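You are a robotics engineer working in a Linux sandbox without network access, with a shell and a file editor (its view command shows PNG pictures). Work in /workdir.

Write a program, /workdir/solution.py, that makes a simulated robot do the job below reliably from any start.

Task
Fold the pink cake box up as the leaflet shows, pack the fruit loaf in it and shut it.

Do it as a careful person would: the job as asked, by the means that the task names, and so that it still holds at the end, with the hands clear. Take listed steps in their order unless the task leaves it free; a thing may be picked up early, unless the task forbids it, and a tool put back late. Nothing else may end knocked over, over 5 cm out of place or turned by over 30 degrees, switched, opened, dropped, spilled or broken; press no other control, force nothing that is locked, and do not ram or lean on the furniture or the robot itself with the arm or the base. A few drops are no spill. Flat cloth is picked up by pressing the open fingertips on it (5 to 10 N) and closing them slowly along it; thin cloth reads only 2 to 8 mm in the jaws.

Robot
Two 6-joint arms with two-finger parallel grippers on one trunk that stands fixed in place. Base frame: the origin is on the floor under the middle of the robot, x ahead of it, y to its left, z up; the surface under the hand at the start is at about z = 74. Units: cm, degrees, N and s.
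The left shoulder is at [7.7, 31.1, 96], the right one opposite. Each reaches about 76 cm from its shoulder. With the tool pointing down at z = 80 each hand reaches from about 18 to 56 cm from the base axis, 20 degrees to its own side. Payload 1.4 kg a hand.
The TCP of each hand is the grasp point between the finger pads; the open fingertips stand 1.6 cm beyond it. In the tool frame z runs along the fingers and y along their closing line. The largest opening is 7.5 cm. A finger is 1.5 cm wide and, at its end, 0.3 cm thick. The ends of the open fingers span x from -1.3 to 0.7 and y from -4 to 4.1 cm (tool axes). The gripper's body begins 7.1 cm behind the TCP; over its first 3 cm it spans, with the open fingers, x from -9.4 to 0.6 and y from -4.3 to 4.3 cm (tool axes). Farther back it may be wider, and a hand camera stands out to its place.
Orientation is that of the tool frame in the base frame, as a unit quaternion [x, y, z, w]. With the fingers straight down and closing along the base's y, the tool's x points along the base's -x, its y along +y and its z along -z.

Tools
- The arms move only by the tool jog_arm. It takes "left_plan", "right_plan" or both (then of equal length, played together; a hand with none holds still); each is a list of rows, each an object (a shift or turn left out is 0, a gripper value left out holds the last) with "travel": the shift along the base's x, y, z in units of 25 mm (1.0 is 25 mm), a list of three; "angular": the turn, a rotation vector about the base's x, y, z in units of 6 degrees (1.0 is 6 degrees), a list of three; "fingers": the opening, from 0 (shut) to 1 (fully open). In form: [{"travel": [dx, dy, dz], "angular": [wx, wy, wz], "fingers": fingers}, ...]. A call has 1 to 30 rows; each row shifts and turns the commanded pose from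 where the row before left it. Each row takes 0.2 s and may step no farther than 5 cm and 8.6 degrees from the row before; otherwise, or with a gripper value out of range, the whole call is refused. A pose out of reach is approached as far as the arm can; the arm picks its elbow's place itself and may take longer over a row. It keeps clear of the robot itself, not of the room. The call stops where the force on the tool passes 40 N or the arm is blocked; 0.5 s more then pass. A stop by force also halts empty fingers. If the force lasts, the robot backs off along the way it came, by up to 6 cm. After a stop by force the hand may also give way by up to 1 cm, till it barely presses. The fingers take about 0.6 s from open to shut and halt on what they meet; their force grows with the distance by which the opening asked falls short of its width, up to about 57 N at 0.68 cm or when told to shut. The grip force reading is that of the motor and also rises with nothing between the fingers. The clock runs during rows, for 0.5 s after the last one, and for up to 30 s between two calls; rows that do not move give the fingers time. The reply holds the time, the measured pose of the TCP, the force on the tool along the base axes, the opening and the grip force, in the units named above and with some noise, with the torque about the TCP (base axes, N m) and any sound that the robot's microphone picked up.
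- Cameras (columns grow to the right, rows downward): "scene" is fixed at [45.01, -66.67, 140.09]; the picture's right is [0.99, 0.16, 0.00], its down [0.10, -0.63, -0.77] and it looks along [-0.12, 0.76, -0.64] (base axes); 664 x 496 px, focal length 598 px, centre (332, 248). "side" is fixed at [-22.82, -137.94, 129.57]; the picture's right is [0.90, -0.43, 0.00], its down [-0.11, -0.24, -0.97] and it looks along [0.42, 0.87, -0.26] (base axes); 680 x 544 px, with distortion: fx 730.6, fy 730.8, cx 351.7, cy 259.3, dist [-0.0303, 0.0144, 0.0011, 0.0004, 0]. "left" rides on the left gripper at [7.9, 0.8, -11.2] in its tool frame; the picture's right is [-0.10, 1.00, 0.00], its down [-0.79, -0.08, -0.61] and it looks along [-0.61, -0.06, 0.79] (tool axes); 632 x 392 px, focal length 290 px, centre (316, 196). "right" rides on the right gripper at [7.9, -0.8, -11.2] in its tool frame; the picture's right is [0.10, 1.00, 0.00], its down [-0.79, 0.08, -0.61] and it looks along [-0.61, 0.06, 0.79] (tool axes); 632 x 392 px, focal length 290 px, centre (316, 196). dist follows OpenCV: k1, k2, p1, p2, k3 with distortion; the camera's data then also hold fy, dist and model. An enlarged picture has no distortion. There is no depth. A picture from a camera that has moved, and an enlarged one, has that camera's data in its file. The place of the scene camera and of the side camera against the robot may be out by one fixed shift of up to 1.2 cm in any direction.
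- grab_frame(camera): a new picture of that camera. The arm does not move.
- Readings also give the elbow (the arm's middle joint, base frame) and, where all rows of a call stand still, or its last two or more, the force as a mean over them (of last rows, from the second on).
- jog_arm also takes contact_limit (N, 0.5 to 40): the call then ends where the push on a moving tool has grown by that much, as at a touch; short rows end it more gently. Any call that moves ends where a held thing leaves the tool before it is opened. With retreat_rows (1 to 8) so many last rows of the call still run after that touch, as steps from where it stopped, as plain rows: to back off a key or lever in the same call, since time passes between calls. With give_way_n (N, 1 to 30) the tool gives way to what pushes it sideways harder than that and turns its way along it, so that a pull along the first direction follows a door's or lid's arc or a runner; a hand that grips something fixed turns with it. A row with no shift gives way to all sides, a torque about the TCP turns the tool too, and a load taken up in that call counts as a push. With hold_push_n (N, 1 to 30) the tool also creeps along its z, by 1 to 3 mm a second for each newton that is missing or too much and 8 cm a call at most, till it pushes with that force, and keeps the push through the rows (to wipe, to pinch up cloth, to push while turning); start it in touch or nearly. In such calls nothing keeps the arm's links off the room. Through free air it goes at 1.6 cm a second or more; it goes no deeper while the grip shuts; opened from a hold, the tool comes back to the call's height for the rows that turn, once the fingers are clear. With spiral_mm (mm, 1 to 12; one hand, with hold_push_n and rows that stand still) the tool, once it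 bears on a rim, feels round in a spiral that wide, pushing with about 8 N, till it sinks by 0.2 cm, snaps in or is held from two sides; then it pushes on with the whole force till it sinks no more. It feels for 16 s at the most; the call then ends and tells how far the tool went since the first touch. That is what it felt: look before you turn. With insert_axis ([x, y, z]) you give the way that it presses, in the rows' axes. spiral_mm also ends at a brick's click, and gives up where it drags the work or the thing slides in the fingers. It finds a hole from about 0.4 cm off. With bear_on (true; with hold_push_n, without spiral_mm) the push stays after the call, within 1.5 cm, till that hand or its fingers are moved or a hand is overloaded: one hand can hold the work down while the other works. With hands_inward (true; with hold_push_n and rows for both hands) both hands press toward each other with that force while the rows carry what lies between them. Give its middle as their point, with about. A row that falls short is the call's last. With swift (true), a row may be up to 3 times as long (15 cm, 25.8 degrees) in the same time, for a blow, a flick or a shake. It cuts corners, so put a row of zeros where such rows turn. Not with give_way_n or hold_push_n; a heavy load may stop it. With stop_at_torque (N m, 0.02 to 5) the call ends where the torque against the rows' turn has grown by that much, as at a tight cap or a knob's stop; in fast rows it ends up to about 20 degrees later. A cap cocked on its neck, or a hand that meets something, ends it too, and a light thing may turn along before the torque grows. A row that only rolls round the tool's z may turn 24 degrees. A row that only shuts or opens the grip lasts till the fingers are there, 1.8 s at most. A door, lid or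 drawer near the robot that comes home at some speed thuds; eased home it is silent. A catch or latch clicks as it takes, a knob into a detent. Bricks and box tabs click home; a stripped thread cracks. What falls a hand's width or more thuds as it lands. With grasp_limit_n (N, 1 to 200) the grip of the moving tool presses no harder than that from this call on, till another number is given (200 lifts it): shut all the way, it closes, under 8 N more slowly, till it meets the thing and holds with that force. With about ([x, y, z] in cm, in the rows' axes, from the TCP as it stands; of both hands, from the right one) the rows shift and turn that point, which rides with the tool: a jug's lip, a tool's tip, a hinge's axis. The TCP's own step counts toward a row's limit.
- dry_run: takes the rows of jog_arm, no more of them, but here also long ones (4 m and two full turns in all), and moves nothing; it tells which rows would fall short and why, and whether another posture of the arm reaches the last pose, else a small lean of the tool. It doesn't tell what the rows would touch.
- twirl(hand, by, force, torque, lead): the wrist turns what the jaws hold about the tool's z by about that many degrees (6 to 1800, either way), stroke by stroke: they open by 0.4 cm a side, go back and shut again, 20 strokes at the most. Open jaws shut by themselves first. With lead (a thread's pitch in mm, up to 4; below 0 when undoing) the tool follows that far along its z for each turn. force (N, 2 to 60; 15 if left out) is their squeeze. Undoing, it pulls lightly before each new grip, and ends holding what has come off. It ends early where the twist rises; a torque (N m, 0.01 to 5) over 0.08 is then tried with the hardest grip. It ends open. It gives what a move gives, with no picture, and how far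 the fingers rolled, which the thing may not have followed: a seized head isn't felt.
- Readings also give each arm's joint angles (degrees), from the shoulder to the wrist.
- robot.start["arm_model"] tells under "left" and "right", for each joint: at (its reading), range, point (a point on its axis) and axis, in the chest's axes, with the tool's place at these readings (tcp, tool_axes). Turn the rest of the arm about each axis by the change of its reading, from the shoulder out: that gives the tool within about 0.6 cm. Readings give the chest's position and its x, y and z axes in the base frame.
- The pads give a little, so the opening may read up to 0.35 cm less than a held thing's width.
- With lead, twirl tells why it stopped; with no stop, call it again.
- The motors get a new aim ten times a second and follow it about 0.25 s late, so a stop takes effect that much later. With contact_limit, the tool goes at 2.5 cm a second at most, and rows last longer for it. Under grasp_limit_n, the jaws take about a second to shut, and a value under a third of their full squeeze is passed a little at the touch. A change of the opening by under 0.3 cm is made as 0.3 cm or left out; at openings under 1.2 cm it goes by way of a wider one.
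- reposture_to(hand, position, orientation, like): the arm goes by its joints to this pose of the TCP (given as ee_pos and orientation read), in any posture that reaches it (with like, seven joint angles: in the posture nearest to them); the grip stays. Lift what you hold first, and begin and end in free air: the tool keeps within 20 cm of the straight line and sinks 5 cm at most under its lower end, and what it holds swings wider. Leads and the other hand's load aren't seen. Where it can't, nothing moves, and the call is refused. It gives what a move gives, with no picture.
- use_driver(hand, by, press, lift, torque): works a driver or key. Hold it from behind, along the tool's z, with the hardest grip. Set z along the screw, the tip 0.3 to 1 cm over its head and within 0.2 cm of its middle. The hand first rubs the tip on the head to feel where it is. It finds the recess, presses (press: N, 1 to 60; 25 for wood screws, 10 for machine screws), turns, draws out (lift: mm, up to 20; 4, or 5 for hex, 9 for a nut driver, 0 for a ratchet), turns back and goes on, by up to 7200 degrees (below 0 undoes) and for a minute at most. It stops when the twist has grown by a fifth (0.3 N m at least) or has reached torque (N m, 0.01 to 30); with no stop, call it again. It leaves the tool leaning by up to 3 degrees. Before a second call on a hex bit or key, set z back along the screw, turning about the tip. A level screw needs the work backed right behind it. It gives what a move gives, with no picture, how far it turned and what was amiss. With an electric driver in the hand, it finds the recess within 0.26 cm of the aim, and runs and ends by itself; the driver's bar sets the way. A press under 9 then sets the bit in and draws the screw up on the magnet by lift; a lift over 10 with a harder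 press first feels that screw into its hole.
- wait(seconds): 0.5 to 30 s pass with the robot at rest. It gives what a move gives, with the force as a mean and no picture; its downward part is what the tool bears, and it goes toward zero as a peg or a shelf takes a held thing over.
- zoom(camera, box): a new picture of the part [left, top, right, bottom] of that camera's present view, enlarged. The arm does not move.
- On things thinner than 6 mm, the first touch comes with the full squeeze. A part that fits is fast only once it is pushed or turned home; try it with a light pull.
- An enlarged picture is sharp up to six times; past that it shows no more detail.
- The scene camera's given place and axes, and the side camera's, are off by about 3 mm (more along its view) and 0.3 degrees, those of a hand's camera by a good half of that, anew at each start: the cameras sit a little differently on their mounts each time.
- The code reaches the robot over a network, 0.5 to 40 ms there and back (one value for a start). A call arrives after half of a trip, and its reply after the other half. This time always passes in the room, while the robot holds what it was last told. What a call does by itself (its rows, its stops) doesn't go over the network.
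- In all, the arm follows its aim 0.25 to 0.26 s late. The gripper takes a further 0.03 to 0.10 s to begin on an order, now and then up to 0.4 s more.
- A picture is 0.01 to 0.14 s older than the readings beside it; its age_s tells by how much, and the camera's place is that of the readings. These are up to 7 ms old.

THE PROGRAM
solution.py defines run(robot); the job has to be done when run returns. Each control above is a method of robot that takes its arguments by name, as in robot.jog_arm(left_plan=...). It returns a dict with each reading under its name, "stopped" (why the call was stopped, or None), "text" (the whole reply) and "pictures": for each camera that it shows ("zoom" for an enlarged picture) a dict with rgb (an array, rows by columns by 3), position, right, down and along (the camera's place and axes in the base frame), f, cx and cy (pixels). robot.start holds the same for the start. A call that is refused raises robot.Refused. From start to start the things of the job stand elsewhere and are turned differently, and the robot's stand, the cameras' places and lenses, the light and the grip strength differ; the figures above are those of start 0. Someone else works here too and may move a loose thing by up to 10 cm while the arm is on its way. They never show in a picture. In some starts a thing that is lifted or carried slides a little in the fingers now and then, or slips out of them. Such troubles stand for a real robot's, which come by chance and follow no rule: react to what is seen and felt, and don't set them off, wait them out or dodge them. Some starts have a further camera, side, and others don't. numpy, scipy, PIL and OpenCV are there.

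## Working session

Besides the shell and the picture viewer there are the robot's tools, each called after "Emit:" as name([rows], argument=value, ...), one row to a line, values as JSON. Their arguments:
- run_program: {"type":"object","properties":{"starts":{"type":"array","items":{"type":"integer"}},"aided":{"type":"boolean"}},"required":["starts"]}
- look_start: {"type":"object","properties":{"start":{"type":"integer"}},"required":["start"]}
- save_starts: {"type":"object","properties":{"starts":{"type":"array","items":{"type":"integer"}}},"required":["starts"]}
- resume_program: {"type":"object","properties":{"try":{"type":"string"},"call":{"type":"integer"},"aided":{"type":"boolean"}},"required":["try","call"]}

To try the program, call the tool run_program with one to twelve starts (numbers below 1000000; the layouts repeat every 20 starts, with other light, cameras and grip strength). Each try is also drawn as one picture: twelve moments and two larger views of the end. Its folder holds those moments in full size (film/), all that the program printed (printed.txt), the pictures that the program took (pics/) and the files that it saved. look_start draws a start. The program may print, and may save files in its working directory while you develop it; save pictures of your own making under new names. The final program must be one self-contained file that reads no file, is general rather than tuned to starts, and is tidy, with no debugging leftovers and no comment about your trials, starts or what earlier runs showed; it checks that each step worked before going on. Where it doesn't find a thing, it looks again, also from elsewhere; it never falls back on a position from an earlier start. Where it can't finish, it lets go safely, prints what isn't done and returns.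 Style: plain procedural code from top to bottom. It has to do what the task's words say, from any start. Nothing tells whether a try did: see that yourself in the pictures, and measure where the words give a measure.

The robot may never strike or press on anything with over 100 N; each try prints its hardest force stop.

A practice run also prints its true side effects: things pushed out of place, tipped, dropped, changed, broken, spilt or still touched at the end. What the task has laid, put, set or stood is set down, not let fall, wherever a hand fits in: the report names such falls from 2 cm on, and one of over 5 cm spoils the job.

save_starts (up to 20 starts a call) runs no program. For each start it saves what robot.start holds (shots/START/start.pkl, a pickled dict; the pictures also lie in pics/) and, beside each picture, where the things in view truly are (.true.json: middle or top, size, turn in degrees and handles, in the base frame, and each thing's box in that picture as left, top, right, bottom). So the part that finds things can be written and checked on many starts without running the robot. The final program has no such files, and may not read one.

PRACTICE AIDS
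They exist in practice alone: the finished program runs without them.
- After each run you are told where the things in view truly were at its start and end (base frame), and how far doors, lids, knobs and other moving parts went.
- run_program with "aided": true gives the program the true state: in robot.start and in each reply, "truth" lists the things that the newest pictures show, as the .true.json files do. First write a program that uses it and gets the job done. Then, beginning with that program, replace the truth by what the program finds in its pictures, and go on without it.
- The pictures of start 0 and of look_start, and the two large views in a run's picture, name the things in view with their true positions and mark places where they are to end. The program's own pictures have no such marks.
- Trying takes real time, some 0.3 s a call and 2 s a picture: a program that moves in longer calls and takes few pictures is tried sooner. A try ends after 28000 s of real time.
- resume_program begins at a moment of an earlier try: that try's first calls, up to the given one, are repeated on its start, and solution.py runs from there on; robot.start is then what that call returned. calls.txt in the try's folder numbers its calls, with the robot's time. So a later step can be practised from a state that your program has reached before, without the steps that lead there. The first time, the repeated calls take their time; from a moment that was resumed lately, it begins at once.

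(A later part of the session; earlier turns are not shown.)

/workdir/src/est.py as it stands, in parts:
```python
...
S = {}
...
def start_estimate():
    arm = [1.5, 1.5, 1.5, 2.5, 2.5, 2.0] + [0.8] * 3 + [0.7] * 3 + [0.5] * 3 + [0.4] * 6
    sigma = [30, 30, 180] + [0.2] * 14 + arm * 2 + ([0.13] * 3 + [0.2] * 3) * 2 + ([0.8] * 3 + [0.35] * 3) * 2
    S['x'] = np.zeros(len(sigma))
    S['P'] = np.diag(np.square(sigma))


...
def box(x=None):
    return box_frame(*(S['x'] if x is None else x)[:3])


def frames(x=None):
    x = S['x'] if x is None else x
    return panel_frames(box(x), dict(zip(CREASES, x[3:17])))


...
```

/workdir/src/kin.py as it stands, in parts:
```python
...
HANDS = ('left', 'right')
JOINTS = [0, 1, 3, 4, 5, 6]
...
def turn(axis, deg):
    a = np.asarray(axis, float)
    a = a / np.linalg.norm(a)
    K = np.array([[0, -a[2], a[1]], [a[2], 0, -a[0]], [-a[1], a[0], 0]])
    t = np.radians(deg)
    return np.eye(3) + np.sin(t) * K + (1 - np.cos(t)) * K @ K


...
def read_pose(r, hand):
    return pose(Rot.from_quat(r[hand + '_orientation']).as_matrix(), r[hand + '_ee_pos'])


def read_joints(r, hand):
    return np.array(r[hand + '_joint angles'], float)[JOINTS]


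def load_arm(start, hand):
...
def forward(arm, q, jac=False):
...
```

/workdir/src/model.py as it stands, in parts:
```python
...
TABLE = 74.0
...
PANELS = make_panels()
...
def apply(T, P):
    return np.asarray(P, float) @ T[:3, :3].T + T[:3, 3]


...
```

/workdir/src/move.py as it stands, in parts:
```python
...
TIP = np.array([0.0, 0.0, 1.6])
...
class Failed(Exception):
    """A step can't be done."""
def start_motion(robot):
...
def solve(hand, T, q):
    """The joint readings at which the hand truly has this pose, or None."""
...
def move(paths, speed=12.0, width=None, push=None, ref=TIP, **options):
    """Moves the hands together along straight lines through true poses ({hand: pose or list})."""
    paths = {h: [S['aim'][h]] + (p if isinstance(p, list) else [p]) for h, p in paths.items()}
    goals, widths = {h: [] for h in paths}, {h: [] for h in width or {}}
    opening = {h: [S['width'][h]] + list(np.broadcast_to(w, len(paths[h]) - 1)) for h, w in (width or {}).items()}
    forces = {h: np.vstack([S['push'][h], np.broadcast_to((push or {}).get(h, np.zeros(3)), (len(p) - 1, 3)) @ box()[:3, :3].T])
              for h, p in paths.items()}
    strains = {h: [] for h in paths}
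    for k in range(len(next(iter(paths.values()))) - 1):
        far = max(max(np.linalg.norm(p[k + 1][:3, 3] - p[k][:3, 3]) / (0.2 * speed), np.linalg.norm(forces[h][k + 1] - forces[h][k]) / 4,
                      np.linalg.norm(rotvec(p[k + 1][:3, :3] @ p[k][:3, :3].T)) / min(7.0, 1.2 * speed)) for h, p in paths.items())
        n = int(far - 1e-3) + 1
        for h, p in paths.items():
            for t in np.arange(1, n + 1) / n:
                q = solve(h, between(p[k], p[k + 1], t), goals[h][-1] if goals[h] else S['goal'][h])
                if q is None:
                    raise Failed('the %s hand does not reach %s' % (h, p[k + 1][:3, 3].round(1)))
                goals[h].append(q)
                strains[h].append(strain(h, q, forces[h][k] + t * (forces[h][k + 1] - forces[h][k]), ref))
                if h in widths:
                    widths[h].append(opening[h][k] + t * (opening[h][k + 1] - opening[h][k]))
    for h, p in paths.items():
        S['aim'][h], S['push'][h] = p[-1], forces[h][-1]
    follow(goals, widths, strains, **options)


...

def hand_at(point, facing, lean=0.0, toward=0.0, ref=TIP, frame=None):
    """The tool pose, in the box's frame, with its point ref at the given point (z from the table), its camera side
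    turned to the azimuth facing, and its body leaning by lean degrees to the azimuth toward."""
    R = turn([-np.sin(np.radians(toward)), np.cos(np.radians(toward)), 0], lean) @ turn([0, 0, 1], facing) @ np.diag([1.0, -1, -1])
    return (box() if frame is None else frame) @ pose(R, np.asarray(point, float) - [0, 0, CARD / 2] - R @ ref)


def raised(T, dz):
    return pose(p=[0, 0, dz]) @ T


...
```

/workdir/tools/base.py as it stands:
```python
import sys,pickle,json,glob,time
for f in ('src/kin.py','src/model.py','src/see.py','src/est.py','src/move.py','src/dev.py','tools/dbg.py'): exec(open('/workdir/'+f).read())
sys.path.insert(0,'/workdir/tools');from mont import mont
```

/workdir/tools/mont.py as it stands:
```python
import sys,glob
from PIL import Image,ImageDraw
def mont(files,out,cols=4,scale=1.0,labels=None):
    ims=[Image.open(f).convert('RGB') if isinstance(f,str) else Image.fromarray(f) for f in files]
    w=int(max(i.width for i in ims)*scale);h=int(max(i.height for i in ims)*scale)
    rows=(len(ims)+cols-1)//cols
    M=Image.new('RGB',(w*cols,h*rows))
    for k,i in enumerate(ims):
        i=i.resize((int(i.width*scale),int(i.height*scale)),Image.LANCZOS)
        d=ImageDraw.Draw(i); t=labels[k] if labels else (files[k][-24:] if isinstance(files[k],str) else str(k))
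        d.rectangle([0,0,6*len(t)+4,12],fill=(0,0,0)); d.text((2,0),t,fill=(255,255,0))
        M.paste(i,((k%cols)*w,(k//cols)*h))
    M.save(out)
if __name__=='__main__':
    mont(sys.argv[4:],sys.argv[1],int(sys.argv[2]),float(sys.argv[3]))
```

View /workdir/v/a.png

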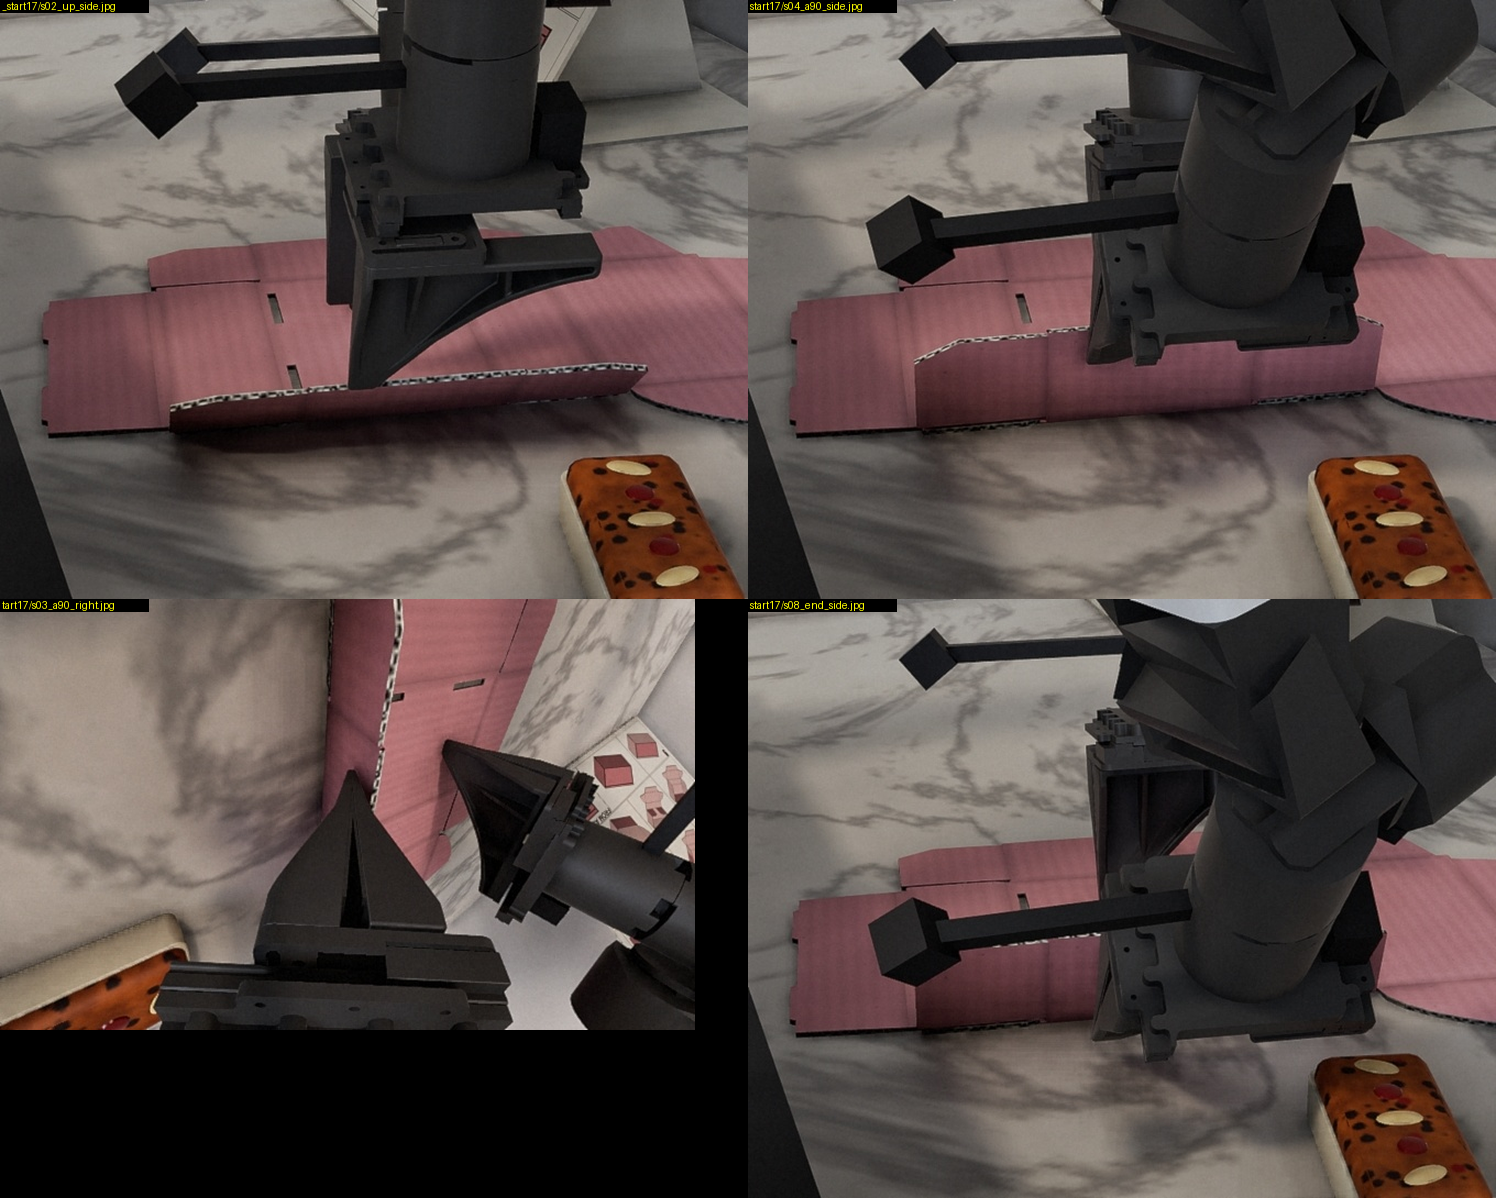

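```bash
cd /workdir
python3 - <<'E'
s=open('/workdir/src/move.py').read()
s=s.replace(", (len(p) - 1, 3)) @ box()[:3, :3].T])",", (len(p) - 1, 3))])")
s=s.replace("""def hand_at(point, facing, lean=0.0, toward=0.0, ref=TIP, frame=None):""","""def posture(hand, T):
    \"\"\"Joint readings for a pose, whatever the arm's present posture.\"\"\"
    foot = S['arm'][hand]['point'][0]
    swing = np.degrees(np.arctan2(T[1, 3] - foot[1], T[0, 3] - foot[0]))
    for roll in (0, -80, 80):
        q = solve(hand, T, np.array([swing, 30, 90, 50, 90, roll]))
        if q is not None:
            return q
    return None


def travel(targets, height=12.0, width=None, speed=18.0):
    \"\"\"Takes free hands up, over at a height above the table, and down to poses.\"\"\"
    def lifted(T):
        return raised(T, max(0.0, TABLE + height - apply(T, TIP)[2]))
    move({h: lifted(S['aim'][h]) for h in targets}, speed, free=True)
    ends = {h: posture(h, lifted(T)) for h, T in targets.items()}
    for h, q in ends.items():
        if q is None:
            raise Failed('the %s hand does not reach %s' % (h, lifted(targets[h])[:3, 3].round(1)))
    n = int(max(np.abs((q - S['goal'][h]) / [4, 4, 5, 6, 6, 7]).max() for h, q in ends.items())) + 1
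    follow({h: np.linspace(S['goal'][h], q, n + 1)[1:] for h, q in ends.items()},
           {h: np.linspace(S['width'][h], w, n + 1)[1:] for h, w in (width or {}).items()}, free=True)
    S['aim'].update({h: lifted(T) for h, T in targets.items()})
    if any(not np.allclose(S['aim'][h], T) for h, T in targets.items()):
        move(targets, min(speed, 10), free=True)


def wait(seconds):
    S['reading'] = S['robot'].wait(seconds=seconds)


def hand_at(point, facing, lean=0.0, toward=0.0, ref=TIP, frame=None):""")
s=s.replace("n = int(far - 1e-3) + 1\n","n = max(1, int(far + 0.999))\n")
open('/workdir/src/move.py','w').write(s)
E
cat > tools/mock.py <<'E'
# offline kinematic stand-in: exec after tools/base.py and task files
from scipy.spatial import ConvexHull
def boxpts(x,y,z): return np.array([(a,b,c) for a in x for b in y for c in z],float)
def hand_parts(h,w):
    P={}
    for s in (1,-1):
        lev=lambda z,x0,t: boxpts([x0,0.6],[s*w/2,s*(w/2+t)],[z])
        P['f%+d'%s]=np.vstack([lev(1.6,-0.85,0.3),lev(-2.4,-5.6,1.5)])
        P['u%+d'%s]=np.vstack([lev(-2.4,-5.6,1.5),lev(-3.7,-9.4,2.0),lev(-6.3,-9.4,2.3)])
    P['rail']=boxpts([-9.4,0.8],[-4.4,4.4],[-8.6,-6.3])
    a=np.arange(8)*np.pi/4
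    P['cyl']=np.array([(-4.4+3.1*np.cos(t),3.1*np.sin(t),z) for t in a for z in (-8.6,-17)])
    P['plug']=boxpts([-9.6,-6],[-1.5,1.5],[-12,-8.6])
    y=0.8 if h=='left' else -0.8
    P['boom']=boxpts([-1.5,8],[min(0,y)-0.5,max(0,y)+0.5],[-13,-12]); P['cam']=boxpts([7.2,10.4],[y-1.3,y+1.3],[-14,-10.7])
    return P
def solid(V,step=0.7):
    H=ConvexHull(V); E={tuple(sorted((s[i],s[j]))) for s in H.simplices for i,j in((0,1),(1,2),(0,2))}
    pts=np.vstack([np.linspace(V[i],V[j],int(np.linalg.norm(V[i]-V[j])/step)+2) for i,j in E])
    return np.unique(H.equations.round(5),axis=0),pts
_c={}
def hand_solids(h,w):
    k=(h,round(w*2)/2)
    if k not in _c: _c[k]={n:solid(V) for n,V in hand_parts(*k).items()}
    return _c[k]
PS={n:solid(np.array([(x,y,z) for x,y in p['poly'] for z in (-.14,.14)]),0.5) for n,p in PANELS.items()}
def gap(A,TA,B,TB):
    T=np.linalg.inv(TB)@TA; P=apply(T,A[1]); d=(P@B[0][:,:3].T+B[0][:,3]).max(1).min()
    if d>4: return d
    P=apply(np.linalg.inv(T),B[1]); return min(d,(P@A[0][:,:3].T+A[0][:,3]).max(1).min())
def caps(h,q):
    T,_,p=forward(S['arm'][h],q,True); wr=apply(T,[-4.4,0,-17])
    return {'upper':(p[1],p[2],4.0),'fore':(p[2],p[3],4.0),'wrist':(p[3],p[4],3.8),'neck':(p[4],wr,3.5)}
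M={'tag':'','rep':{},'t':0,'frames':[],'every':2}
def note(k,v,what):
    r=M['rep'].setdefault(M['tag'],{})
    if k not in r or v<r[k][0]: r[k]=(v,what)
def check(q,w):
    T={h:forward(S['arm'][h],q[h]) for h in HANDS}; H={h:hand_solids(h,w[h]) for h in HANDS}
    W={h:np.vstack([apply(T[h],s[1]) for s in H[h].values()]) for h in HANDS}
    C={h:{n:(np.linspace(a,b,12),r) for n,(a,b,r) in caps(h,q[h]).items()} for h in HANDS}
    if np.linalg.norm(T['left'][:3,3]-T['right'][:3,3])<34:
        note('hands',*min((gap(a,T['left'],b,T['right']),m+'/'+n) for m,a in H['left'].items() for n,b in H['right'].items()))
    for h,o in (HANDS,HANDS[::-1]):
        for n,(P,r) in C[h].items():
            note('arms',np.linalg.norm(P[:,None]-W[o][None,::3],axis=2).min()-r,h[0]+n+'/hand')
            for m,(Q,r2) in C[o].items(): note('arms',np.linalg.norm(P[:,None]-Q[None],axis=2).min()-r-r2,h[0]+n+'/'+m)
        A=np.vstack([W[h]]+[P-[r,0,0] for n,(P,r) in C[h].items() if n in('wrist','neck')])
        note('ped',np.maximum(A[:,0]-14,np.maximum(A[:,2]-92,83-A[:,2])).min(),h[0])
        note('table',*min((apply(T[h],s[1])[:,2].min()-74,h[0]+n) for n,s in H[h].items() if n[0]!='f'))
def mock_follow(goals,widths=None,strains=None,free=False,rest=1,**o):
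    n=len(next(iter(goals.values()))); widths=widths or {}
    for i in range(n):
        for h in goals:
            q=S['goal'][h]=np.array(goals[h][i]); c=q+(strains[h][i] if strains else 0); rg=S['arm'][h]['range']
            room=np.minimum(c-rg[:,0],rg[:,1]-c); note('limit',room.min(),h[0]+'j%d'%(room.argmin()+1))
            if h in widths: S['width'][h]=widths[h][i]
        if i%M['every']==0 or i==n-1: check(S['goal'],S['width'])
    M['t']+=0.2*(n+rest)+0.5
    for h in goals: S['command'][h]=S['goal'][h]; set_reading(h)
def set_reading(h):
    T=forward(S['arm'][h],S['goal'][h]); r=S['reading']
    r[h+'_ee_pos']=T[:3,3]; r[h+'_orientation']=Rot.from_matrix(T[:3,:3]).as_quat(); r[h+'_width']=S['width'][h]
    j=np.zeros(7); j[JOINTS]=S['goal'][h]; r[h+'_joint angles']=j
def touching(margin=0.3):
    out=[]
    for h in HANDS:
        T=forward(S['arm'][h],S['goal'][h])
        for n,F in frames().items():
            d,m=min((gap(a,T,PS[n],F),m) for m,a in hand_solids(h,S['width'][h]).items())
            if d<margin: out.append('%s%s/%s %.1f'%(h[0],m,n,d))
    return out
def picture(name,views=((25,-60),(10,0),(89,-90)),size=420,span=44):
    ims=[]
    for el,az in views:
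        e=turn([0,0,1],az)@turn([0,1,0],-el); R=box()[:3,:3]@e; c=box()[:3,3]+[0,0,8]
        pr=lambda P:np.int32(np.c_[(P-c)@R[:,1],-(P-c)@R[:,2]]*size/span+size/2)
        im=np.full((size,size,3),255,np.uint8); items=[]
        for n,F in frames().items():
            P=apply(F,np.c_[PANELS[n]['poly'],np.zeros(len(PANELS[n]['poly']))]); items.append((P,(200,170,255)))
        for h,col in zip(HANDS,((200,140,100),(110,180,110))):
            T=forward(S['arm'][h],S['goal'][h]); items+=[(apply(T,V),col) for V in hand_parts(h,S['width'][h]).values()]
            for a,b,r in caps(h,S['goal'][h]).values(): cv2.line(im,*map(tuple,pr(np.array([a,b]))),(225,225,225),int(2*r*size/span))
        for P,col in sorted(items,key=lambda i:(i[0]@R[:,0]).mean()):
            u=cv2.convexHull(pr(P)); o=im.copy(); cv2.fillPoly(o,[u],col); im=cv2.addWeighted(o,.7,im,.3,0); cv2.polylines(im,[u],True,(40,40,40))
        ims.append(im)
    im=np.hstack(ims); cv2.putText(im,name,(5,15),0,.5,(0,0,0)); M['frames'].append(im); cv2.imwrite('/workdir/v/m.png',np.vstack(M['frames']))
def mock_start(x,y,yaw,n=17):
    st=pickle.load(open('/workdir/shots/%d/start.pkl'%n,'rb'))
    class R: start=st
    start_estimate(); start_motion(R); S['reading']=dict(st); S['x'][:3]=x,y,yaw
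def mock_grip(rest=3,**w):
    for h in HANDS:
        if h in w: S['width'][h]=w[h]; set_reading(h)
def mock_say(tag,*a,**k):
    r=M['rep'].pop(M['tag'],{})
    lim={'hands':2.5,'arms':3,'ped':2,'table':1,'limit':6}
    print('%-12s t%.0f'%(tag,M['t']),' '.join('%s %.1f %s;'%(k,*v) for k,v in r.items() if v[0]<lim[k]),'|',', '.join(touching()))
    if tag in M.get('draw',()): picture(tag)
follow=mock_follow; grip=mock_grip; say=mock_say
def wait(s): M['t']+=s
def settle(*a,**k): pass
def look(*a,**k): return []
def snap(*a,**k): pass
def checkpoint(*a): pass
def sync(*a,**k): pass
MOCK=True
E
python3 - <<'E'
exec(open('/workdir/tools/base.py').read())
st=pickle.load(open('shots/17/start.pkl','rb'))
a=load_arm(st,'right'); print(a['range'].T); q=read_joints(st,'right'); T,J,p=forward(a,q,True); print(q,p,T, apply(np.linalg.inv(T),p))
E
```

```text
[[-148.  -88.    2.  -88.    2. -118.]
 [ 173.  118.  175.   88.  178.  118.]]
[ 6.2 13.5 96.2 69.6 91.   5.7] [[  5.99 -30.    91.93]
 [  7.98 -29.78  96.02]
 [ 14.1  -29.12 121.69]
 [ 39.05 -26.41 119.08]
 [ 43.06 -25.97 111.73]
 [ 39.19 -26.46 108.15]] [[ -1.    -0.01   0.01  34.97]
 [ -0.01   1.    -0.02 -26.71]
 [ -0.01  -0.02  -1.    95.  ]
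 [  0.     0.     0.     1.  ]] [[ 29.04  -3.     2.71]
 [ 26.99  -2.86  -1.35]
 [ 20.51  -2.67 -26.94]
 [ -4.42  -0.13 -24.03]
 [ -8.34   0.39 -16.63]
 [ -4.41  -0.   -13.1 ]]
```

```bash
cd /workdir; ls; cat mk.sh show.sh
```

```text
__pycache__
mk.sh
pics
runs
shots
show.sh
solution.py
src
start0
tools
v
#!/bin/bash
cd /workdir; cat src/kin.py src/model.py src/see.py src/est.py src/move.py src/dev.py tools/dbg.py "$@" > solution.py; python3 -m py_compile solution.py
#!/bin/bash
# show.sh [cols] [scale] [glob]
cd /workdir; d=$(ls -d runs/* | tail -1); echo $d; cat $d/log.txt | cut -c1-${W:-220}; ls $d/${3:-s*}.jpg >/dev/null 2>&1 && python3 tools/mont.py v/a.png ${1:-4} ${2:-0.7} $d/${3:-s*}.jpg
```

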